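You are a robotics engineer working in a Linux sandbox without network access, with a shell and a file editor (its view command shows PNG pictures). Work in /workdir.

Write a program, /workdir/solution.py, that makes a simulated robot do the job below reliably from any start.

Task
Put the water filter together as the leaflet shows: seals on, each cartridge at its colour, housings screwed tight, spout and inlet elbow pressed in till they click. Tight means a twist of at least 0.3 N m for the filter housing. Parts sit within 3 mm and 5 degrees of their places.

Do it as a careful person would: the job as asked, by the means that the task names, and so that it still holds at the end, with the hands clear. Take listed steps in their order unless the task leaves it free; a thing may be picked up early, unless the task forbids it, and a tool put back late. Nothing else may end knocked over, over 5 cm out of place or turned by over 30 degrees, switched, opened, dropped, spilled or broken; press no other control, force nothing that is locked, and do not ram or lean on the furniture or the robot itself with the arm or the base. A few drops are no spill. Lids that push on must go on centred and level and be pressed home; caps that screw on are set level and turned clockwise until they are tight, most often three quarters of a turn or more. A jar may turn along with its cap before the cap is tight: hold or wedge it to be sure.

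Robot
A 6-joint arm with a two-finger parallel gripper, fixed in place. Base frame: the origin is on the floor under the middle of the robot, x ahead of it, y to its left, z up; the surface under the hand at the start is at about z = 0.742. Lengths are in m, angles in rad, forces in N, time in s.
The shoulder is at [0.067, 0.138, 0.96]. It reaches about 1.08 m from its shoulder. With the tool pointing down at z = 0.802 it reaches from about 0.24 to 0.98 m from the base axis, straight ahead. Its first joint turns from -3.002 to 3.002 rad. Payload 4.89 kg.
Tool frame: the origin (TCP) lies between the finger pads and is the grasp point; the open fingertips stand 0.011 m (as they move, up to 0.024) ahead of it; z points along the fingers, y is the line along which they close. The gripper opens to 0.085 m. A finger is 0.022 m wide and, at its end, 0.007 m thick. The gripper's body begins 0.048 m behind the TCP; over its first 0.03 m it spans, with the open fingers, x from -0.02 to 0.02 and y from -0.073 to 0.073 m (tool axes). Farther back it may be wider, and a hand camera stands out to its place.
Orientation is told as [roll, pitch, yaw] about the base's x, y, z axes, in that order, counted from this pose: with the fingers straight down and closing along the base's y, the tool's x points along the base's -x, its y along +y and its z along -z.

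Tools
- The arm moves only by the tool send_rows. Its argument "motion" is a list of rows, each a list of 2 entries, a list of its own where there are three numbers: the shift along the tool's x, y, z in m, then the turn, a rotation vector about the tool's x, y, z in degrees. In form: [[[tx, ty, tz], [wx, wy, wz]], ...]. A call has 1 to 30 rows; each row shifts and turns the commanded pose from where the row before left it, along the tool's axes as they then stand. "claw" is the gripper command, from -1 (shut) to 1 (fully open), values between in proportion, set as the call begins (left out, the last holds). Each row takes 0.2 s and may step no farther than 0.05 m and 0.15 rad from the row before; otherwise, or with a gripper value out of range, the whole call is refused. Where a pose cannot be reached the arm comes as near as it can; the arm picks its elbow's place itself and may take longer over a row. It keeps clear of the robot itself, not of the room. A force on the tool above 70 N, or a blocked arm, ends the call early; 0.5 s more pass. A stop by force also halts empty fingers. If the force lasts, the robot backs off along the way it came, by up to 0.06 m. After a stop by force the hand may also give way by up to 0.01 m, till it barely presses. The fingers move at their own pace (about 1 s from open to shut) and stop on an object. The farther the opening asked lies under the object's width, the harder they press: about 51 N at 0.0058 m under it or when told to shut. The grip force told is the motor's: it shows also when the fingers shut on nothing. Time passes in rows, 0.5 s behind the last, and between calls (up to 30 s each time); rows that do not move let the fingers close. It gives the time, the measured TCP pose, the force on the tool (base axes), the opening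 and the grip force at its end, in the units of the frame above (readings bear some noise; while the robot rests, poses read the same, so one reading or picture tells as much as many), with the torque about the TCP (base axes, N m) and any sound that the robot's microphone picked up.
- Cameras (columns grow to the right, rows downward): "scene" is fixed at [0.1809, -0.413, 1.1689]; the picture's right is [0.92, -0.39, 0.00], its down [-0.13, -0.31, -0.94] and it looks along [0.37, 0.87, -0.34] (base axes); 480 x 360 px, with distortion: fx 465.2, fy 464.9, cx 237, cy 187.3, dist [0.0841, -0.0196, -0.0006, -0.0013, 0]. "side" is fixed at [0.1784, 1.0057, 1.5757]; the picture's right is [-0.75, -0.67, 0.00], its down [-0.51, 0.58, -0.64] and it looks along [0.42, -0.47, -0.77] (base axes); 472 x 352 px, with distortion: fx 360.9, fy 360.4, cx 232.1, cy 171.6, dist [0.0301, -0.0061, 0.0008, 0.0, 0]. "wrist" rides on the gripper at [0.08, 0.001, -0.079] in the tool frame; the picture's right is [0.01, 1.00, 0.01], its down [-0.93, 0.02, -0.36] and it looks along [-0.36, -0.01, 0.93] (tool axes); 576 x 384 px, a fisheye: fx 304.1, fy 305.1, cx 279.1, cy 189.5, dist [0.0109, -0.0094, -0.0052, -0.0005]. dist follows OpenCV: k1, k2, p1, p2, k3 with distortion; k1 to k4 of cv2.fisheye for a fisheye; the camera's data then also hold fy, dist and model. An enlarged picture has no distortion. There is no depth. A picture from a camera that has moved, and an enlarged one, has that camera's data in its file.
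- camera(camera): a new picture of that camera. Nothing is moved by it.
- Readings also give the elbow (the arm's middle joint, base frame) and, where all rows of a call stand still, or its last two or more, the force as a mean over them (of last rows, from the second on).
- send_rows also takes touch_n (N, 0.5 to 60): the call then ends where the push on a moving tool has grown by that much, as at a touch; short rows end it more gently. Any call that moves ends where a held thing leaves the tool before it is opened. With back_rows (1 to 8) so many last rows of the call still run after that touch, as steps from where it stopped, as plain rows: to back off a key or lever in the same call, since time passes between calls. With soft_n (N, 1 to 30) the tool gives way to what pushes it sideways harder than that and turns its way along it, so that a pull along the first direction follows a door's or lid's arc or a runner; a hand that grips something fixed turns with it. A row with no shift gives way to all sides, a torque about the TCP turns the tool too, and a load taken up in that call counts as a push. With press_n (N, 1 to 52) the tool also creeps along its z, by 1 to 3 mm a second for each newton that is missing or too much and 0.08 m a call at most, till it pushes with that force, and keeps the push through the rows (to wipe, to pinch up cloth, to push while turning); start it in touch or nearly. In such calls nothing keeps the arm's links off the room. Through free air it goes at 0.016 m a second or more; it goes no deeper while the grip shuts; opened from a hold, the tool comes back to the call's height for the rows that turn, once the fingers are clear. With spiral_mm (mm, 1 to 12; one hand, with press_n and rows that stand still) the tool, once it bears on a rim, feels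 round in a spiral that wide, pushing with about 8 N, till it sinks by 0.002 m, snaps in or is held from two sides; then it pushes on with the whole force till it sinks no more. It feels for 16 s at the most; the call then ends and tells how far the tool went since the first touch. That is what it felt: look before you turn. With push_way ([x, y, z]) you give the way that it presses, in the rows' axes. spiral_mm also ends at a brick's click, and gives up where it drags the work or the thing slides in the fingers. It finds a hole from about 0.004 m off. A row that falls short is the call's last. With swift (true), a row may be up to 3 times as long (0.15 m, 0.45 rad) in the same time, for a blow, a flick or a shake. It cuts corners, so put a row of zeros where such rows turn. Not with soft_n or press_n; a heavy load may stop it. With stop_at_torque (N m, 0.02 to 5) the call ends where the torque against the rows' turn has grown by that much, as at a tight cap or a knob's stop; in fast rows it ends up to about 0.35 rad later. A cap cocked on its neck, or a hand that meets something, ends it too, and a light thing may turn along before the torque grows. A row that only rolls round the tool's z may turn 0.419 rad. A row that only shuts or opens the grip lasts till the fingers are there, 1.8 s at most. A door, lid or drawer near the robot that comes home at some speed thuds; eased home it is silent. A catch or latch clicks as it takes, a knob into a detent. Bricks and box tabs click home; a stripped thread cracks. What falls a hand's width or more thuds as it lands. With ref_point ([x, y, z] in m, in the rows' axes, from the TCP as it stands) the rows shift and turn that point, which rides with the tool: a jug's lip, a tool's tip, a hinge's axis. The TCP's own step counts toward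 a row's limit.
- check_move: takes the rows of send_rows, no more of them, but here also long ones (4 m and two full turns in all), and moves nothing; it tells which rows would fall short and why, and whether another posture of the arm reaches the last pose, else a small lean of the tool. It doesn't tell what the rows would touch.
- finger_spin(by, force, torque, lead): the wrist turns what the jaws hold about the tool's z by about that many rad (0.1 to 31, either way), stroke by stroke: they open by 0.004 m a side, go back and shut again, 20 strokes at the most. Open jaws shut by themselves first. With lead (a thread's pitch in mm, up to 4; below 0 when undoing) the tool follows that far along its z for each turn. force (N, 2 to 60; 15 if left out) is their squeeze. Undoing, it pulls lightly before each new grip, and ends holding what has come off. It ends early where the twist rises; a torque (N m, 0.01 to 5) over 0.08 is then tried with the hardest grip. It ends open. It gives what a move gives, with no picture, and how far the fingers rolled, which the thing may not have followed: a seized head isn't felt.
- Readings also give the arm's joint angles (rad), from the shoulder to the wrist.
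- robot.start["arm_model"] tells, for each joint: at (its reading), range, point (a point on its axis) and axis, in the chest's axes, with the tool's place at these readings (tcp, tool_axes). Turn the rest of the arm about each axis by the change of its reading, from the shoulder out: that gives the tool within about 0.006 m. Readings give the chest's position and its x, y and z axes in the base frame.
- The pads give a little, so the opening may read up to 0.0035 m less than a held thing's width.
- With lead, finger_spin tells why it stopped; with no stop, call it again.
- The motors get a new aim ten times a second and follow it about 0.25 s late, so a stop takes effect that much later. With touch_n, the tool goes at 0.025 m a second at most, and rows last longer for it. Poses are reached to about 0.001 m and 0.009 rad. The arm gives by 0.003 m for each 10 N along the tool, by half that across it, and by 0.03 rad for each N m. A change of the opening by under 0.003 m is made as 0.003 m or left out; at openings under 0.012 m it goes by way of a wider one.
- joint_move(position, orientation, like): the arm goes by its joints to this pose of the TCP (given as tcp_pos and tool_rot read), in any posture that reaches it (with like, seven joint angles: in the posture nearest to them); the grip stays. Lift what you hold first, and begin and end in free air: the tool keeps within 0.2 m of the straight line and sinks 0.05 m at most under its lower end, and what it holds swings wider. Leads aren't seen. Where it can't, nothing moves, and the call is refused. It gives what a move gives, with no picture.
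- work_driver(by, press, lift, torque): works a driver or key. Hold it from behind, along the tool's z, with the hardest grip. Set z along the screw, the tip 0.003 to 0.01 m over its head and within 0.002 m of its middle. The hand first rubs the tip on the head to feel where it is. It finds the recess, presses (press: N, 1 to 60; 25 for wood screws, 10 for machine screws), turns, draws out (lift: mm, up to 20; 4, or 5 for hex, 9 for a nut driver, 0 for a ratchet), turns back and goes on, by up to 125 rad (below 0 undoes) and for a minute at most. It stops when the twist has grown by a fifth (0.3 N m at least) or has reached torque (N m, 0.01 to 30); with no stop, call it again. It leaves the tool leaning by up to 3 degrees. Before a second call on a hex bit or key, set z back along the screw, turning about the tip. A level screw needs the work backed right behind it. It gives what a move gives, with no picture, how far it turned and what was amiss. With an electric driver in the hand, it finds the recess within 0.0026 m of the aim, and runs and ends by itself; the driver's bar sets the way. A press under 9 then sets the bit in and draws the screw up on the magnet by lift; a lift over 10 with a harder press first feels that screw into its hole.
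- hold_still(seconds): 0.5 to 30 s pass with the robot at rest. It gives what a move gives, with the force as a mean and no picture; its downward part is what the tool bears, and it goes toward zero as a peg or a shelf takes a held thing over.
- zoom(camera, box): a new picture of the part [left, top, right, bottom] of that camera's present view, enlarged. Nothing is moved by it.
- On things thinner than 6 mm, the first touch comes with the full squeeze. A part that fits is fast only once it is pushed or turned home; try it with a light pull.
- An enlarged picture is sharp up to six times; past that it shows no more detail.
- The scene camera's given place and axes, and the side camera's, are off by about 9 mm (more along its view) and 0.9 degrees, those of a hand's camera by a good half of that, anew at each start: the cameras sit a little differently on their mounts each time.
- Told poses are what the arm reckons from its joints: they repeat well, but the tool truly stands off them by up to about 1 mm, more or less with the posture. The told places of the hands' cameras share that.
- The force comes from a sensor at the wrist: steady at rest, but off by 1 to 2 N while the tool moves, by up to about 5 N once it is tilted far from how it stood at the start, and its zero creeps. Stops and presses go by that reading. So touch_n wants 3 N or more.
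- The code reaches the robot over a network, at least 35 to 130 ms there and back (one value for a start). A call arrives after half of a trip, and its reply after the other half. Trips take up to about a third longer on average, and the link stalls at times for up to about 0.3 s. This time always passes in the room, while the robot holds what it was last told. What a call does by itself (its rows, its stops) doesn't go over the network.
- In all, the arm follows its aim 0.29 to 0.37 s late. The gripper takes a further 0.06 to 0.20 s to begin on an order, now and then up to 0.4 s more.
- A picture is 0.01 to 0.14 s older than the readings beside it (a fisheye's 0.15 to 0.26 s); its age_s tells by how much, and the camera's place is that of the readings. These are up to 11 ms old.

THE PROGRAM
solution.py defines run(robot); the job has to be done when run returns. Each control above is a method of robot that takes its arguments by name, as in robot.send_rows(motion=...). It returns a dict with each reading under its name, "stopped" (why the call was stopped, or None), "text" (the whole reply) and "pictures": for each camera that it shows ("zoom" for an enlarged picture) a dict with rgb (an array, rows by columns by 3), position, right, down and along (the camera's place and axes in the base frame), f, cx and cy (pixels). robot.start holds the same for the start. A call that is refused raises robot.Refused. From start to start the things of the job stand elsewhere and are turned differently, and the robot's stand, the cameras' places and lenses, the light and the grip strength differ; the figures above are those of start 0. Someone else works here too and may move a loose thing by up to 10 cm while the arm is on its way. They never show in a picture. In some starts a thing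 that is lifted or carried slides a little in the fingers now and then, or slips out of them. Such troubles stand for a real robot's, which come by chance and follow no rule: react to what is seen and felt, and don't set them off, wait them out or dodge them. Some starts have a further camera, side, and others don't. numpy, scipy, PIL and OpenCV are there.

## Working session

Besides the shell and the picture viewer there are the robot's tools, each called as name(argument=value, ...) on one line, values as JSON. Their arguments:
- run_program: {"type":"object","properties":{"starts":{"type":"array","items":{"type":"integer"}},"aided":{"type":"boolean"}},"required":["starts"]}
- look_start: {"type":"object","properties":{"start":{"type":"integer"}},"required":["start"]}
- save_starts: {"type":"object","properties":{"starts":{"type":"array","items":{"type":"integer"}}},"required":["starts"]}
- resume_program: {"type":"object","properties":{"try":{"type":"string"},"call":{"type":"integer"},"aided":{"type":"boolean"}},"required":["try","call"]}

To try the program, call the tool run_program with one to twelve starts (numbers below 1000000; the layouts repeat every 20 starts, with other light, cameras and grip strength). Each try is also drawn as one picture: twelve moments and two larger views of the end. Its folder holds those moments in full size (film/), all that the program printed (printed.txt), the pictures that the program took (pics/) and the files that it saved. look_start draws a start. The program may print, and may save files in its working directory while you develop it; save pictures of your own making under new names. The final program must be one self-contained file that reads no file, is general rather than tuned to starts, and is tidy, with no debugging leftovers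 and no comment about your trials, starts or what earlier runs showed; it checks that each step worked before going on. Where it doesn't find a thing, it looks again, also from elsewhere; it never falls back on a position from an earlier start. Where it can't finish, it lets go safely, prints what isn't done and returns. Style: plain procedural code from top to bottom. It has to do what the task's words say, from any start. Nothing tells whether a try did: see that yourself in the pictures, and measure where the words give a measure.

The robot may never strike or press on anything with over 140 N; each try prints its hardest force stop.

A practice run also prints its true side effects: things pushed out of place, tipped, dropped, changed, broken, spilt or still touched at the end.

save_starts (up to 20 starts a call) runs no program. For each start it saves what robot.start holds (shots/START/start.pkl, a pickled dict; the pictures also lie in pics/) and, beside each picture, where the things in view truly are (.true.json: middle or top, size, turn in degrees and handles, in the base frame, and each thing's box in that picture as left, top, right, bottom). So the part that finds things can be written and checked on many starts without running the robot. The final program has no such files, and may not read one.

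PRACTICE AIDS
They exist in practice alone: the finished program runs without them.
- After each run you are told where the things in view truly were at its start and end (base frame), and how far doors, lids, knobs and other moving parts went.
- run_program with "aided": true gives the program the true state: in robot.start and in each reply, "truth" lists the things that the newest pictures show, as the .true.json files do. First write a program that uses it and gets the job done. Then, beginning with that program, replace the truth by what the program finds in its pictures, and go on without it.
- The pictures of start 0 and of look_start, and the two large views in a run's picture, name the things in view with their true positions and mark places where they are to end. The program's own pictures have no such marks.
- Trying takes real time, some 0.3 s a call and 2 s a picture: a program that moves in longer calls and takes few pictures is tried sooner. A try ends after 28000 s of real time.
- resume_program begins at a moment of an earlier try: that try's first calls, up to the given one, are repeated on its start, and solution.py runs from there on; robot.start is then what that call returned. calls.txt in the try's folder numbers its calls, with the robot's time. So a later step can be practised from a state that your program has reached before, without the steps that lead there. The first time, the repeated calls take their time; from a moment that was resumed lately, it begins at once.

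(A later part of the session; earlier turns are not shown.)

View /workdir/runs/042_start283/film.png

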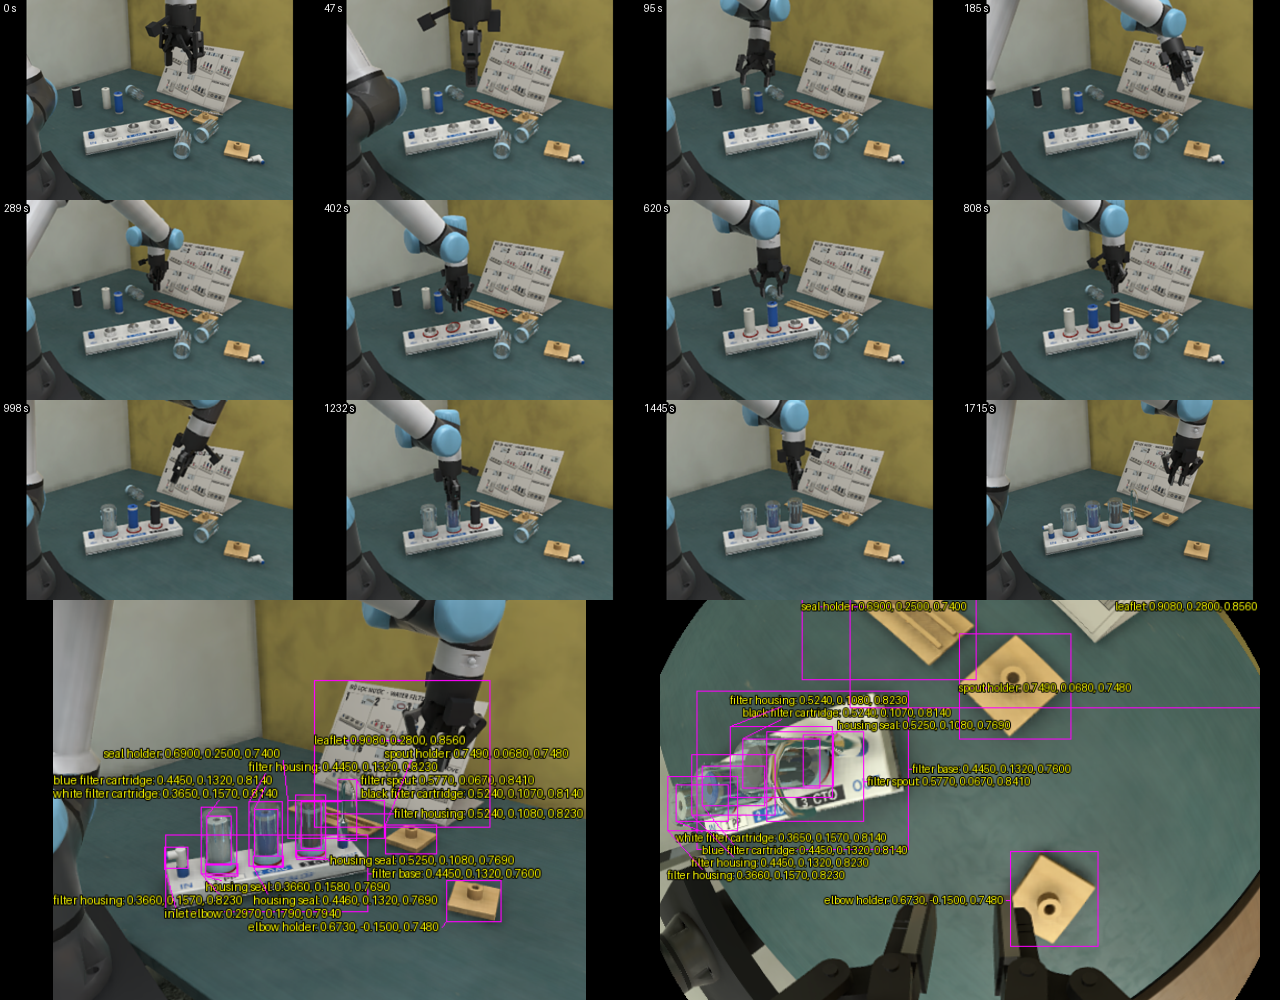

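```bash
cd /workdir && cp -r src /tmp/src_042 && cat src/10_head.py src/20_arm.py
```

```text
"""Assembles the three-stage water filter: seals, cartridges, housings, inlet elbow, spout."""
from contextlib import suppress
from copy import copy
from itertools import chain, groupby, islice, permutations
from types import SimpleNamespace

import cv2
import numpy as np
from numpy.linalg import inv, norm
from scipy import ndimage
from scipy.spatial import ConvexHull, cKDTree
from scipy.spatial.transform import Rotation

MM = 0.001
DEG = np.pi / 180
FULL_OPENING = 0.085
UP = np.array([0.0, 0.0, 1.0])
FINGERS_DOWN = np.diag([-1.0, 1.0, -1.0, 1.0])


# ---------------------------------------------------------------- poses

def shift(x=0.0, y=0.0, z=0.0):
    pose = np.eye(4)
    pose[:3, 3] = x, y, z
    return pose


def turn(axis, angle):
    i, j = {"x": (1, 2), "y": (2, 0), "z": (0, 1)}[axis]
    pose = np.eye(4)
    pose[i, i] = pose[j, j] = np.cos(angle)
    pose[j, i], pose[i, j] = np.sin(angle), -np.sin(angle)
    return pose


def twist(vector):
    pose = np.eye(4)
    pose[:3, :3] = Rotation.from_rotvec(vector).as_matrix()
    return pose


def rotation_vector(pose):
    return Rotation.from_matrix(pose[:3, :3]).as_rotvec()


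def apply(pose, points):
    return np.asarray(points, float) @ pose[:3, :3].T + pose[:3, 3]


def unit(vectors):
    return vectors / (norm(vectors, axis=-1, keepdims=True) + 1e-12)


def above(pose, height):
    return shift(z=height) @ pose


def heading(vector):
    return np.arctan2(vector[1], vector[0])


def wrapped(angle):
    return (angle + np.pi) % (2 * np.pi) - np.pi


def tilt_of(pose):
    """Angle between a pose's z and the vertical."""
    return np.arccos(np.clip(pose[2, 2], -1, 1))


def between(start, goal, share):
    step = inv(start) @ goal
    return start @ shift(*(share * step[:3, 3])) @ twist(share * rotation_vector(step))


# ---------------------------------------------------------------- shapes of the parts
# Sizes are in mm for a kit of nominal size; the kit's true size is measured on its base.
# A part is a list of cones. Its z runs up from the end that goes onto the base, and the
# elbow's arm and the spout's neck point along its x.

def cone(start, end, radius, end_radius=None, bore=0.0, rims=(0, 1)):
    """Ends are points, or heights on the z axis; rims tells which ends show an edge."""
    ends = [np.array([0, 0, e] if np.isscalar(e) else e, float) for e in (start, end)]
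    return SimpleNamespace(ends=ends, radii=(radius, end_radius or radius), bore=bore, rims=rims,
                           axis=unit(ends[1] - ends[0]), length=norm(ends[1] - ends[0]))


NECK_X = (-85.0, 0.0, 85.0)
PORT_X = {"elbow": -149.9, "spout": 149.9}
LABEL = np.array([[-35.04, -49.45, 0.45], [35.04, -49.45, 0.45], [35.04, -33.25, 0.45], [-35.04, -33.25, 0.45]])
PLATE_HEIGHT = 36.0
NECK_HEIGHT = 16.0
SPIGOT_HEIGHT = 22.0
PORT_HEIGHT = 18.0
STEM_LENGTH = 16.0
COLOURS = ("white", "blue", "black")

STEM = [cone(0, 1.5, 3.9, 5.1, rims=(0,)), cone(1.5, STEM_LENGTH, 5.1, rims=())]
BEND = [(25.9 * (1 - np.cos(a)), 0, 116.4 + 25.9 * np.sin(a)) for a in np.linspace(0, np.pi, 7)]
TUBE = [(0, 0, 58)] + BEND + [(51.8, 0, 104.4)]
SHAPES = {
    "seal": [cone(0, 3.5, 27.5, bore=23.5)],
    "cartridge": [cone(0, 96, 18, bore=6.4)],
    "housing": [cone(0, 18, 27.1), cone(18, 98, 26, rims=()), cone(98, 104.5, 26, 22.4, rims=(1,))],
    "elbow": STEM + [cone(16, 48.3, 8.8), cone(48.3, 50, 8.8, 7, rims=()),
                     cone((0, 0, 40), (21.9, 0, 40), 7.4, rims=(1,)),
                     cone((21.9, 0, 40), (26, 0, 40), 5.9, rims=(1,))],
    "spout": STEM + [cone(16, 52, 11.2), cone(52, 58, 11.2, 5, rims=())]
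    + [cone(a, b, 4.4, rims=(1,) if b == TUBE[-1] else ()) for a, b in zip(TUBE, TUBE[1:])],
    "base": [cone((x, 0, 0), (x, 0, NECK_HEIGHT), 22.5, bore=19.6) for x in NECK_X]
    + [cone((x, 0, 0), (x, 0, SPIGOT_HEIGHT), 6) for x in NECK_X]
    + [cone((x, 0, 0), (x, 0, PORT_HEIGHT), 10.15) for x in PORT_X.values()],
    "holder": [cone(14, 32, 12, bore=5.6)],
}
BOXES = {"base": ((-177, -56, -PLATE_HEIGHT), (177, 56, 0)), "holder": ((-38, -42, 1), (38, 42, 14))}


def spokes(axis, count):
    """Unit vectors spread evenly round an axis."""
    first = unit(np.cross(axis, [0.01, 1.0, 0.02]))
    angles = np.arange(count)[:, None] * 2 * np.pi / count
    return np.cos(angles) * first + np.sin(angles) * np.cross(axis, first)


def lattice(low, high, spacing):
    """Points that fill a box, its corners included."""
    ticks = [np.linspace(a, b, int(np.ceil(abs(b - a) / spacing - 1e-6)) + 1) for a, b in zip(low, high)]
    return np.stack(np.meshgrid(*ticks, indexing="ij"), -1).reshape(-1, len(low))


def skin(kind, spacing=3.5):
    """Points on the surface of a shape."""
    points = []
    if kind in BOXES:
        block = lattice(*BOXES[kind], spacing)
        points.append(block[np.isclose(block[:, None], BOXES[kind]).any((1, 2))])
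    for c in SHAPES[kind]:
        rings = [(t, c.radii[0] + t * (c.radii[1] - c.radii[0]))
                 for t in np.linspace(0, 1, int(c.length / spacing) + 2)]
        rings += [(t, r) for t in c.rims for r in np.arange(c.bore, c.radii[t] - 1, spacing)]
        points += [c.ends[0] + t * c.length * c.axis + r * spokes(c.axis, int(2 * np.pi * r / spacing) + 1)
                   for t, r in rings]
    return np.vstack(points)


SKINS = {kind: skin(kind) for kind in SHAPES}
CORNERS = {kind: points[ConvexHull(points).vertices] for kind, points in SKINS.items()}
MIDDLES = {kind: (points.min(0) + points.max(0)) / 2 for kind, points in SKINS.items()}


def inside(kind, points, margin=0.0, solid=False):
    """Which points lie in a shape that is grown by the margin; solid fills its bores."""
    result = np.zeros(points.shape[:-1], bool)
    if kind in BOXES:
        result |= ((points + margin > BOXES[kind][0]) & (points - margin < BOXES[kind][1])).all(-1)
    for c in SHAPES[kind]:
        along = (points - c.ends[0]) @ c.axis
        off = np.sqrt(np.abs(((points - c.ends[0]) ** 2).sum(-1) - along ** 2))
        result |= ((abs(along - c.length / 2) < c.length / 2 + margin) & (solid | (off > c.bore - margin))
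                   & (off < c.radii[0] + (c.radii[1] - c.radii[0]) * along / c.length + margin))
    return result


def on_part(job, pose, points):
    """Where points of a shape lie when the part has this pose."""
    return apply(pose, np.asarray(points, float) * job.mm)


def middle_of(job, thing):
    return on_part(job, thing.pose, MIDDLES[thing.kind])


def lowest(job, kind, poses):
    """Height of a part's lowest point for each pose."""
    return (poses[..., 2, :3] @ CORNERS[kind].T).min(-1) * job.mm + poses[..., 2, 3]


def new_thing(kind, colour=None):
    """seat is a part's pose in the base's axes, once it is on the base."""
    return SimpleNamespace(kind=kind, colour=colour, pose=None, seat=None, support=0.0, tag=object())


def posed(thing, pose):
    """The same thing, imagined in another pose."""
    guess = copy(thing)
    guess.pose = pose
    return guess


def others(job, *things):
    """All else whose place is known, except what is in the hand."""
    tags = [thing.tag for thing in (job.load, *things) if thing]
    return [other for other in job.things if other.pose is not None and other.tag not in tags]


# ---------------------------------------------------------------- the arm and the room it needs

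def arm_geometry(start):
    """Link lengths and joint ranges, from the robot's own model."""
    model = start["arm_model"]
    used = [0, 1, 3, 4, 5, 6]
    point, axis = np.array(model["point"])[used], np.array(model["axis"])[used]
    limits = np.array(model["range"])[used] + [0.08, -0.08]
    limits[2] = 0.3, 2.76                   # short of a straight elbow, and of a folded one
    limits[4] = 0.4, 2.5                    # short of a singular wrist, and of the hand meeting the forearm
    return SimpleNamespace(
        shoulder=point[0] + start["chest position"], limits=limits,
        upper=norm(np.cross(point[2] - point[1], axis[1])), fore=norm(np.cross(point[3] - point[2], axis[1])),
        offset=(point[4] - point[0]) @ axis[1], wrist=abs((point[5] - point[4]) @ axis[4]),
        hand=(model["tcp"] - point[4]) @ axis[5])


def joints_for(arm, pose):
    """Joint angles for a tool pose, elbow up; None where it is out of reach."""
    centre = pose[:3, 3] - arm.hand * pose[:3, 2] - arm.shoulder
    radius = np.hypot(centre[0], centre[1])
    if radius < 0.22:
        return None
    pan = heading(centre) - np.arcsin(arm.offset / radius)
    m = turn("z", -pan) @ pose @ FINGERS_DOWN
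    pitch, lean, roll = np.arctan2(m[0, 2], m[2, 2]), np.arcsin(m[1, 2]), -np.arctan2(m[1, 0], m[1, 1])
    out = np.sqrt(radius ** 2 - arm.offset ** 2) - arm.wrist * np.cos(pitch)
    up = centre[2] + arm.wrist * np.sin(pitch)
    cosine = (out ** 2 + up ** 2 - arm.upper ** 2 - arm.fore ** 2) / (2 * arm.upper * arm.fore)
    if abs(cosine) > 1:
        return None
    elbow = np.arccos(cosine)
    lift = np.arctan2(out, up) - np.arctan2(arm.fore * np.sin(elbow), arm.upper + arm.fore * cosine)
    joints = np.array([pan, lift, elbow, lift + elbow - pitch, np.pi / 2 + lean, roll])
    return joints if np.all((joints > arm.limits[:, 0]) & (joints < arm.limits[:, 1])) else None


def link_poses(arm, joints):
    """Poses of the elbow, of the forearm's end and of the tool."""
    elbow = shift(*arm.shoulder) @ turn("z", joints[0]) @ turn("y", joints[1]) @ shift(z=arm.upper)
    wrist = elbow @ turn("y", joints[2]) @ shift(z=arm.fore) @ turn("y", -joints[3])
    tool = (wrist @ shift(arm.wrist, arm.offset) @ turn("x", np.pi / 2 - joints[4]) @ turn("z", -joints[5])
            @ FINGERS_DOWN @ shift(z=arm.hand))
    return elbow, wrist, tool


def fingertip(opening):
    """How far the fingertips stand ahead of the TCP."""
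    return np.sqrt(0.057 ** 2 - (opening / 2 - 0.0055) ** 2) - 0.0325


def balls(low, high, margin=0.0):
    """Balls (x, y, z, radius) that fill a box."""
    low, high = np.array(low, float), np.array(high, float)
    radius = (high - low).min() / 2
    centres = lattice(low + radius, high - radius, 1.2 * radius)
    return np.c_[centres, np.full(len(centres), radius + margin)]


def hand_balls(job, opening, load=None, grasp=None):
    """Balls round the hand in the tool's axes, with the thing that it holds by that grasp."""
    y, z = opening / 2 / MM, fingertip(opening) / MM
    finger = np.vstack([balls((-11, y, z - 38), (11, y + 7.5, z)),
                        np.c_[lattice((-10.5, y + 0.5, z - 0.5), (10.5, y + 7, z - 0.5), 7), np.full(8, 0.5)],
                        balls((-8, y + 6.5, z - 43), (8, y + 14.5, z - 5.5)),
                        balls((-14, y - 1, z - 58), (14, y + 33.5, z - 40), 1.5),
                        balls((-19, y / 2 + 28, -78), (19, y / 2 + 52, z - 54), 2),
                        balls((-19, 40, -98), (19, y / 4 + 63, -66), 3)])
    body = np.vstack([balls((-19, -40, -100), (19, 40, -48), 2), balls((-62, -16, -128), (-36, 16, -82), 7),
                      balls((-40, -40, -305), (40, 40, -92), 10),
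                      [[*(job.camera[:3, 3] / MM + [4, 0, -10]), 26], [55, 0, -108, 18]]])
    spheres = np.vstack([finger, finger * [1, -1, 1, 1], body]) * MM
    if load is None:
        return spheres
    points = on_part(job, inv(grasp), SKINS[load.kind][::5])
    return np.vstack([spheres, np.c_[points, np.zeros(len(points))]])


def obstacles(job, *ignored):
    """Points on everything that stands on the table."""
    clouds = [on_part(job, thing.pose, SKINS[thing.kind]) for thing in others(job, *ignored)]
    return cKDTree(np.vstack(clouds + [job.leaflet, job.rack]), balanced_tree=False, compact_nodes=False)


def clearance(job, tree, pose, hand, floor=0.0):
    """Least gap between the arm and the room or its own stand at a tool pose, counted up to 2 cm; -1 where out of reach.

    The gap to the table counts as larger by floor, since the table's height is well known.
    """
    joints = joints_for(job.arm, pose)
    if joints is None:
        return -1.0
    elbow, wrist, _ = link_poses(job.arm, joints)
    links = np.vstack([np.linspace(elbow[:3, 3], wrist[:3, 3], 13),
                       apply(wrist, [[0, -0.025, 0], [0, 0.05, 0], [0, 0.1, 0], [-0.025, job.arm.offset, 0],
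                                     [0.04, job.arm.offset, 0]])])
    in_hand = apply(pose, hand[:, :3])
    centres, radii = np.vstack([in_hand, links]), np.r_[hand[:, 3], np.full(len(links), 0.05)]
    to_walls = job.walls[:, 2] - in_hand[:, :2] @ job.walls[:, :2].T - hand[:, 3:]
    pan, lift = joints[:2]
    x, y, z = wrist[:3, 3] - job.arm.shoulder
    to_stand = min(pan + 1.85 + 0.5 * max(lift - 0.45, 0), max(0.45 - pan, lift + 0.22),
                   np.hypot(x + 0.16, y) + 0.6 * max(z, 0) - 0.255,
                   (pose[:2, 3] - job.arm.shoulder[:2]) @ [np.cos(pan), np.sin(pan)] - 0.18)
    gap = min((centres[:, 2] - radii).min() - job.table + floor, to_walls.min(initial=0.02), max(to_stand, to_stand / 12))
    for group in (radii < 0.012, radii >= 0.012):
        if gap > -0.01:
            distance = tree.query(centres[group], distance_upper_bound=radii[group].max() + 0.02)[0]
            gap = min(gap, (distance - radii[group]).min())
    return gap


def line_clearance(job, tree, start, goal, hand, floor=0.0, steps=4):
    gap = 1.0
    for share in np.linspace(1, 0, steps + 1) ** 0.5:
        gap = min(gap, clearance(job, tree, between(start, goal, share), hand, floor))
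        if gap < -0.005:
            break
    return gap


# ---------------------------------------------------------------- moving

def note(job, reading):
    job.reading = reading
    job.clicked |= "snap" in reading["text"]
    roll, pitch, yaw = reading["tool_rot"]
    job.tool = shift(*reading["tcp_pos"]) @ turn("z", yaw) @ turn("y", pitch) @ turn("x", roll) @ FINGERS_DOWN
    job.joints = np.delete(reading["joint angles"], 2)
    return reading


def rows_through(job, poses):
    steps = [inv(a) @ b for a, b in zip([job.tool] + poses, poses)]
    return [[step[:3, 3].tolist(), (rotation_vector(step) / DEG).tolist()] for step in steps]


def follow(job, poses, opening=None, **options):
    """Takes the tool through the poses, one a row. A stop that was not asked for is a mishap."""
    if opening is not None:
        options["claw"] = float(np.clip(2 * opening / FULL_OPENING - 1, -1, 1))
    while poses:
        reply = note(job, job.robot.send_rows(motion=rows_through(job, poses[:30]), **options))
        stopped = reply["stopped"] = reply["stopped"] or reply.get("out of reach, approached as far as the arm can")
        if not stopped:
            poses = poses[30:]
        elif "left the tool" in stopped and job.load is None:
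            poses = poses[np.argmin([norm(pose - job.tool) for pose in poses[:30]]):]
        elif "left the tool" in stopped or options.keys() <= {"claw"}:
            raise RuntimeError(stopped.split(";")[0])
        else:
            break
    return job.reading


def slide(job, goal, step=0.02, turn_step=0.1, rest=0, **options):
    """Moves the tool along a straight line."""
    way = inv(job.tool) @ goal
    count = int(max(norm(way[:3, 3]) / step, norm(rotation_vector(way)) / turn_step)) + 1
    poses = [between(job.tool, goal, (i + 1) / count) for i in range(count)]
    return follow(job, poses + [goal] * rest, **options)


def settle(job, goal):
    """Moves to a pose along a straight line and takes out what error remains."""
    for _ in range(3):
        error = inv(job.tool) @ goal
        if norm(error[:3, 3]) < 0.7 * MM and norm(rotation_vector(error)) < 0.012:
            break
        slide(job, goal)


def raised(job, joints, level, reach):
    """Joint angles that bring the tool up to a level over the table and in to that reach, clear of the arm's stand."""
    _, wrist, tool = link_poses(job.arm, joints)
    rise, out = max(job.table + level - tool[2, 3], 0), (tool[:3, 3] - job.arm.shoulder) * (1 - UP)
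    if rise == 0 and norm(out) <= reach:
        return joints
    result = joints_for(job.arm, shift(*(rise * UP - max(norm(out) - reach, 0) * unit(out))) @ tool)
    if result is None:
        return joints - np.array([0, 1, 0, 1, 0, 0]) * min(rise / norm((wrist[:3, 3] - job.arm.shoulder)[:2]), 0.6)
    upright = max(-0.19 - result[1], 0)
    return result + [max(-1.75 - result[0], 0), upright, -upright, 0, 0, 0]


def route_through(job, corners):
    """Tool poses, a row's step apart, along straight lines between joint angles."""
    route = [job.tool]
    for a, b in zip(corners, corners[1:]):
        fine = [link_poses(job.arm, q)[2] for q in np.linspace(a, b, int(np.abs(b - a).sum() / 0.012) + 1)]
        for pose in fine[1:]:
            step = inv(route[-1]) @ pose
            if pose is fine[-1] or norm(step[:3, 3]) > 0.032 or np.trace(step) < 2 + 2 * np.cos(0.125):
                route.append(pose)
    return route[1:]


def in_reach(job, route):
    rows = rows_through(job, route[::-(len(route) // 30 + 1)][::-1])
    return "fall short" not in job.robot.check_move(motion=rows)["text"]


def free_route(job, goal, opening=None):
    """A way by the joints that arches as high and as far in as the things and the walls demand; None if there is none."""
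    last = joints_for(job.arm, goal)
    if last is None:
        return None
    tree = obstacles(job)
    hand = hand_balls(job, max(opening or 0, job.reading["opening"]), job.load, job.grasp)
    at_ends = min([gap for pose in (job.tool, goal) if (gap := clearance(job, tree, pose, hand)) > -1] + [0.015])
    arches = [(level, np.inf) for level in (0.0, 0.15, 0.21, 0.27, 0.33, 0.4)] + [(0.33, 0.55), (0.33, 0.38)]
    arches = arches[2 * (norm(goal[:2, 3] - job.tool[:2, 3]) > 0.15):]
    ahead = np.r_[np.clip((job.joints[0] + last[0]) / 2, -1.4, 0.2), 0, 1.8, 1.8, np.pi / 2, (job.joints[5] + last[5]) / 2]
    widest, best = min(at_ends, 0) - 0.004, None
    for level, reach in arches + [(0.21, None), (0.33, None)]:
        first, second = (raised(job, joints, level, np.inf) for joints in (job.joints, last))
        inner = [raised(job, joints, 0, reach) for joints in (first, second)] if reach else [ahead]
        route = route_through(job, [job.joints, first, *inner, second, last]) + [goal]
        narrowest = min(gap for pose in route if (gap := clearance(job, tree, pose, hand)) > -1)
        if narrowest > widest and in_reach(job, route):
            widest, best = narrowest, route
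        if widest >= at_ends - 0.001:
            break
    return best


def travel(job, goal, opening=None):
    route = free_route(job, goal, opening)
    if route is None:
        raise RuntimeError("there is no free way for the arm")
    follow(job, route, opening)


def set_fingers(job, opening):
    return follow(job, [job.tool] * 3, opening)["opening"]


def pause(job, seconds=0.5):
    return note(job, job.robot.hold_still(seconds=seconds))
```

```bash
cd /workdir && cat src/50_grasp.py src/70_run.py
```

```text
# ---------------------------------------------------------------- choosing grasps

# Heights above its seat (mm): at which a part is clear of the base, is guided by it, and is let go.
ENTRY = {"seal": 24, "cartridge": 22, "housing": 92, "elbow": 16, "spout": 16}
ENTERED = {"seal": 24, "cartridge": 15, "housing": 28, "elbow": 8, "spout": 8}
RELEASE = {"seal": 18.5, "cartridge": 5, "housing": 6, "elbow": 5, "spout": 5}


def grasps_across(job, pose, centre, closing, width, reach, tilts, cost=0.0, spare=12.0):
    """Grasps that close along an axis through a point of a part (its own axes, mm).

    The hand leans about that axis by each of the tilts, with its camera on either side. The pads'
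    lowest corner comes reach below the point. Each grasp's pose is the tool's in the part's axes.
    """
    across = pose[:3, :3] @ unit(np.array(closing, float))
    if abs(across[2]) > 0.72:
        return []
    width, reach = width * job.mm, reach * job.mm
    grasps = []
    for side in (across, -across):
        upright = shift(*on_part(job, pose, centre))
        x = unit(np.cross(side, [0, 0, -1]))
        upright[:3, :3] = np.c_[x, side, np.cross(x, side)]
        for tilt in np.array(tilts) * DEG:
            along = 5.5 * MM * np.sin(2 * tilt) if reach < 12 * MM else 0.0
            depth = (reach - (11 * MM - abs(along)) * abs(np.sin(tilt))) / np.cos(tilt)
            tool = upright @ turn("y", tilt) @ shift(along, 0, depth - fingertip(width))
            grasps.append(SimpleNamespace(pose=inv(pose) @ tool, width=width, cost=cost,
                                          opening=min(width + spare * MM, FULL_OPENING)))
    return grasps


def grasps_of(job, thing):
    """The ways to take hold of a part as it lies or stands."""
    standing = abs(thing.pose[2, 2]) > 0.8
    ways = spokes(UP, 24)[:12] if standing else [np.cross(thing.pose[2, :3], UP)]
    tilts = (0, 15, -15, 30, -30, 45, -45) if standing else (0, 10, -10, *range(20, 61, 5), *range(-60, -19, 5))
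    holds = {
        "seal": [(25.8 * way + 2 * UP, way, 6.5, 2, tilts, cost, 6.5) for way in spokes(UP, 12)
                 for tilts, cost in (((0,), 0), ((10, -10, 20, -20), 2))],
        "cartridge": [(height * UP, way, 35.5, 14, tilts, cost) for way in ways for height, cost in ((82, 0), (62, 0.6))],
        "housing": [(height * UP, way, 53.5, 16, tilts, cost) for way in ways
                    for height, cost in (((90, 0),) if standing else ((76, 0), (60, 0.6)))],
        "elbow": [((8.6, 0, 39), (1, 0, 0), 34.8, 7.3, tilts), ((8.6, 0, 45), (1, 0, 0), 34.8, 7.3, tilts, 0.5),
                  (41 * UP, (0, 1, 0), 17.6, 7.3, tilts, 0.2), ((22, 0, 40), UP, 14.8, 6, tilts, 1.2),
                  (25 * UP, UP, 50, 6.5, tilts, 1.2)] + [(22 * UP, way, 17.6, 6.5, tilts, 1.0) for way in ways],
        "spout": [(124 * UP, (0, 1, 0), 8.6, 12, tilts)]
        + [(height * UP, way, width, reach, tilts, cost) for way in ways for height, width, reach, cost
           in ((44, 22.4, 8, 0), (44, 22.4, 5, 0.3), (76, 8.6, 6, 0.6), (76, 8.6, 3.5, 1), (92, 8.6, 6, 1), (92, 8.6, 3.5, 1.4))],
    }[thing.kind]
    grasps = [grasp for hold in holds for grasp in grasps_across(job, thing.pose, *hold)]
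    if thing.kind != "seal":
        grasps += [SimpleNamespace(pose=grasp.pose, width=grasp.width, cost=grasp.cost + 0.5, opening=grasp.width + 0.007)
                   for grasp in grasps]
    own = cKDTree(SKINS[thing.kind] * job.mm)
    hands = {opening: hand_balls(job, opening) for opening in {grasp.opening for grasp in grasps}}
    return [grasp for grasp in grasps
            if np.all(own.query(apply(grasp.pose, hands[grasp.opening][:, :3]))[0] > hands[grasp.opening][:, 3] + MM)]


def awkwardness(job, tree, pose, grasp, lift):
    """What it costs to come to a part in this pose, shut the fingers and lift it, or the reverse; inf if it can't be done."""
    tool = pose @ grasp.pose
    gap = line_clearance(job, tree, above(tool, lift), tool, hand_balls(job, grasp.width), 0.006, 3)
    if gap > -0.002:
        gap = min(gap, line_clearance(job, tree, tool @ shift(z=-0.05), tool, hand_balls(job, grasp.opening), 0.006))
    if gap <= -0.002:
        return np.inf
    repeats = sum(norm((tool - tried)[:3, 3]) < 0.012 and abs(tool[:3, 1] @ tried[:3, 1]) > 0.9 for tried in job.tried)
    return 2 * tilt_of(tool @ FINGERS_DOWN) ** 2 + np.interp(gap / MM, (-2, 0, 2, 4, 8), (6, 3.5, 1.2, 0.5, 0)) + 0.8 * repeats


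def turning_plan(job, tree, fitting, seat):
    """How to turn a fitting in its port until it points the right way; the housings may make that take several grasps.

    For each angle (degrees) by which it may point amiss: the cost, the first grasp, and the angle that this one leaves.
    """
    leans = (0, 15, -15, 25, -25)
    holds, limits = {
        "elbow": ([((5, 0, 42), (0, 1, 0), 17.6, 6, leans, 0, 10), ((8.6, 0, 40), (1, 0, 0), 34.8, 6, leans, 0.2, 9)], (180, -180)),
        "spout": ([(124 * UP, (0, 1, 0), 8.6, 11, (0,), 0, 16)], (180, -40)),
    }[fitting.kind]
    goal = job.base.pose @ seat
    grasps = [grasp for hold in holds for grasp in grasps_across(job, goal, *hold)]
    hands = [hand_balls(job, grasp.opening) for grasp in grasps]
    plan = {}
    for limit in limits:
        ends = {}
        for angle in np.sign(limit) * np.arange(0, abs(limit) + 1, 10):
            tools = [goal @ turn("z", angle * DEG) @ grasp.pose for grasp in grasps]
            ends = {i: ends.get(i, angle) for i, tool in enumerate(tools)
                    if line_clearance(job, tree, tool @ shift(z=-0.055), tool, hands[i], steps=1) > 0.002}
            options = [((end and plan[end][0] + 0.5) + grasps[i].cost + 0.3 * tilt_of(grasps[i].pose @ FINGERS_DOWN), grasps[i], end)
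                       for i, end in ends.items() if end == 0 or end in plan]
            if options:
                plan[angle] = min(options, key=lambda option: option[0])
    return plan


def goals_for(job, tree, thing, seat):
    """The poses in which a part may be let go over its seat, with their costs. A fitting may be turned afterwards."""
    goal = above(job.base.pose @ seat, RELEASE[thing.kind] * job.mm)
    if thing.kind not in PORT_X:
        return [(0.0, goal @ turn("z", angle * DEG)) for angle in range(0, 360, 15)]
    plan = turning_plan(job, tree, thing, seat)
    return [(plan[angle][0] + 0.2 * abs(angle * DEG), goal @ turn("z", angle * DEG)) for angle in plan]


def best_move(job, tree, thing, goals):
    """The cheapest way to take a part to one of the goals, as (cost, grasp, goal); the cost is inf if there is none."""
    best, lift = (np.inf, None, None), (ENTRY[thing.kind] + 20) * job.mm
    pairs = [(grasp.cost + goal_cost + 0.03 * norm(rotation_vector(inv(thing.pose) @ goal)), grasp, goal)
             for grasp in grasps_of(job, thing) for goal_cost, goal in goals]
    leans = [2 * sum(tilt_of(pose @ grasp.pose @ FINGERS_DOWN) ** 2 for pose in (thing.pose, goal))
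             + 0.3 * ((goal @ grasp.pose)[2, 0] > 0.3) for _, grasp, goal in pairs]
    taking = {}
    for lean, (cost, grasp, goal) in sorted(zip(leans, pairs), key=lambda entry: entry[0] + entry[1][0]):
        if cost + lean > min(best[0], 8):
            break
        if id(grasp) not in taking:
            taking[id(grasp)] = awkwardness(job, tree, thing.pose, grasp, 0.04)
        cost += taking[id(grasp)] + 0.3 * ((goal @ grasp.pose)[2, 0] > 0.3)
        if cost < best[0]:
            best = min(best, (cost + awkwardness(job, tree, goal, grasp, lift), grasp, goal), key=lambda move: move[0])
    return best


def move_to_seat(job, thing, seat):
    tree = obstacles(job, thing)
    return best_move(job, tree, thing, goals_for(job, tree, thing, seat))


def free_spots(job, tree, thing):
    """Open places on the table, the roomiest and nearest first, and those beside the robot last."""
    spots = GROUND[::8, ::8][within(job.table_edges, GROUND[::8, ::8], 0.1)]
    spots = spots[abs(norm(spots - job.arm.shoulder[:2], axis=1) - 0.57) < 0.17]
    room = np.minimum(cKDTree(tree.data[::7, :2]).query(spots)[0], 0.16)
    beside = np.maximum(abs(heading((spots - job.arm.shoulder[:2]).T)) - 1, 0)
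    order = np.argsort(0.05 * norm(spots - thing.pose[:2, 3], axis=1) + 0.15 * beside - room)
    return spots[order][room[order] > 0.7 * SIGHT[thing.kind]]


def laid_at(job, kind, pose, spot):
    """A part's pose, shifted so that it rests on a spot of the table."""
    return shift(*(spot - on_part(job, pose, MIDDLES[kind])[:2]), job.table - lowest(job, kind, pose)) @ pose


def move_aside(job, thing, seat=None):
    """A move that lays a part on an open place, turned so that it can go from there to the seat, if one is given."""
    tree = obstacles(job, thing)
    if all(awkwardness(job, tree, thing.pose, grasp, 0.04) + grasp.cost > 7 for grasp in grasps_of(job, thing)):
        return np.inf, None, None
    rests = [turn("x", np.pi / 2), turn("x", -np.pi / 2)] * (thing.kind != "seal")
    if thing.kind not in PORT_X or abs(thing.pose[2, 2]) < 0.7:
        rests.append(settled(job, thing))
    seats = [] if seat is None else goals_for(job, tree, thing, seat)
    for spot in free_spots(job, tree, thing)[:30:10]:
        goals = []
        for rest in rests:
            roll = -np.arctan(rest[2, 0] / rest[2, 1]) if thing.kind in PORT_X else 0      # it falls on its side
            for pose in (turn("z", angle * DEG) @ rest for angle in range(0, 360, 30)):
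                fallen = posed(thing, laid_at(job, thing.kind, pose @ turn("z", roll), spot))
                onward = min(best_move(job, tree, fallen, seats)[0], 9)
                goals.append((onward + abs(roll), laid_at(job, thing.kind, pose, spot)))
        least = min(cost for cost, _ in goals)
        move = best_move(job, tree, thing, [(cost - least, pose) for cost, pose in goals])
        if move[0] < np.inf:
            return move
    return np.inf, None, None


# ---------------------------------------------------------------- the job

def begin(robot):
    """What is known before anything has been looked for."""
    kit = [new_thing(kind) for kind in ["base"] + ["holder"] * 2 + ["seal"] * 3]
    kit += [new_thing("cartridge", colour) for colour in COLOURS[::-1]]
    kit += [new_thing(kind) for kind in ["elbow"] + ["housing"] * 3 + ["spout"]]
    job = SimpleNamespace(
        robot=robot, arm=arm_geometry(robot.start), random=np.random.default_rng(0), things=kit, base=kit[0],
        mm=MM, table=0.742, bracket=np.eye(4), table_tint=None, overview=[],
        walls=np.zeros((0, 3)), leaflet=np.zeros((1, 3)), rack=np.zeros((1, 3)),
        load=None, grasp=None, hold=None, clicked=False, tried=[])
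    note(job, robot.start)
    pictures = robot.start["pictures"]
    job.camera = inv(job.tool) @ camera_pose(pictures["wrist"])
    scene = camera_pose(pictures["scene"])              # it is aimed a little above the middle of the work
    job.middle = (scene[:3, 3] + scene[:3, 2] * (job.table + 0.11 - scene[2, 3]) / scene[2, 2])[:2]
    return job


def withdraw(job):
    """After a mishap: draws the hand back, and lays what it still holds on an open place."""
    pause(job, 2)
    thing = job.load
    if thing is not None and job.reading["opening"] > 0.5 * job.hold.width:
        with suppress(RuntimeError):
            touch(job, above(job.tool, (ENTRY[thing.kind] + 15) * job.mm), 30, 0.005)
            tree = obstacles(job)
            for spot in free_spots(job, tree, thing)[:40]:
                goal = turn("z", heading(spot) - heading(job.tool[:3, 3])) @ held_pose(job)
                goal = shift(*(spot - goal[:2, 3]), job.table - lowest(job, thing.kind, goal)) @ goal
                if awkwardness(job, tree, goal, job.hold, 0.03) < np.inf:
                    set_on_table(job, goal)
                    break
    with suppress(RuntimeError):
        if job.hold is not None:
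            let_go(job)
        touch(job, above(job.tool, np.clip(job.table + 0.2 - job.tool[2, 3], 0.01, 0.06)), 30, 0.005)
    job.load = job.hold = None


def install(job, thing, seat):
    """Puts a part on the base and makes it fast; after a mishap it looks for the part and starts again."""
    job.clicked, job.tried = False, []
    for _ in range(5):
        try:
            bring(job, thing, seat)
            if thing.kind in PORT_X:
                click_in(job, thing, seat)
            else:
                {"seal": seat_seal, "cartridge": seat_cartridge, "housing": screw_tight}[thing.kind](job, thing)
            return
        except (RuntimeError, job.robot.Refused) as mishap:
            print(f"Mishap with the {name_of(thing)}: {mishap}")
            thing.seat, place = None, job.tool[:3, 3]
            withdraw(job)
            locate_base(job)
            locate_near(job, place, thing)
    raise RuntimeError(f"the {name_of(thing)} could not be fitted")


def run(robot):
    job = begin(robot)
    steps = [(kind, x, height, 0) for kind, height in (("seal", 0.5), ("cartridge", 0), ("housing", 5)) for x in NECK_X]
    steps += [(kind, PORT_X[kind], PORT_HEIGHT - STEM_LENGTH, angle) for kind, angle in (("elbow", 180), ("spout", -90))]
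    try:
        first_look(job)
        labels = dict(zip(NECK_X, study_base(job)))
        survey(job)
        while steps:
            kind, x, height, angle = steps[0]
            thing = next(thing for thing in job.things if thing.kind == kind and thing.seat is None
                         and thing.colour in (None, labels.get(x)))
            install(job, thing, shift(x * job.mm, 0, height * job.mm) @ turn("z", angle * DEG))
            steps.pop(0)
        print("The water filter is assembled.")
    except (RuntimeError, robot.Refused) as trouble:
        print(f"Stopped: {trouble}. Not done: {', '.join(step[0] for step in steps)}.")
        withdraw(job)
```

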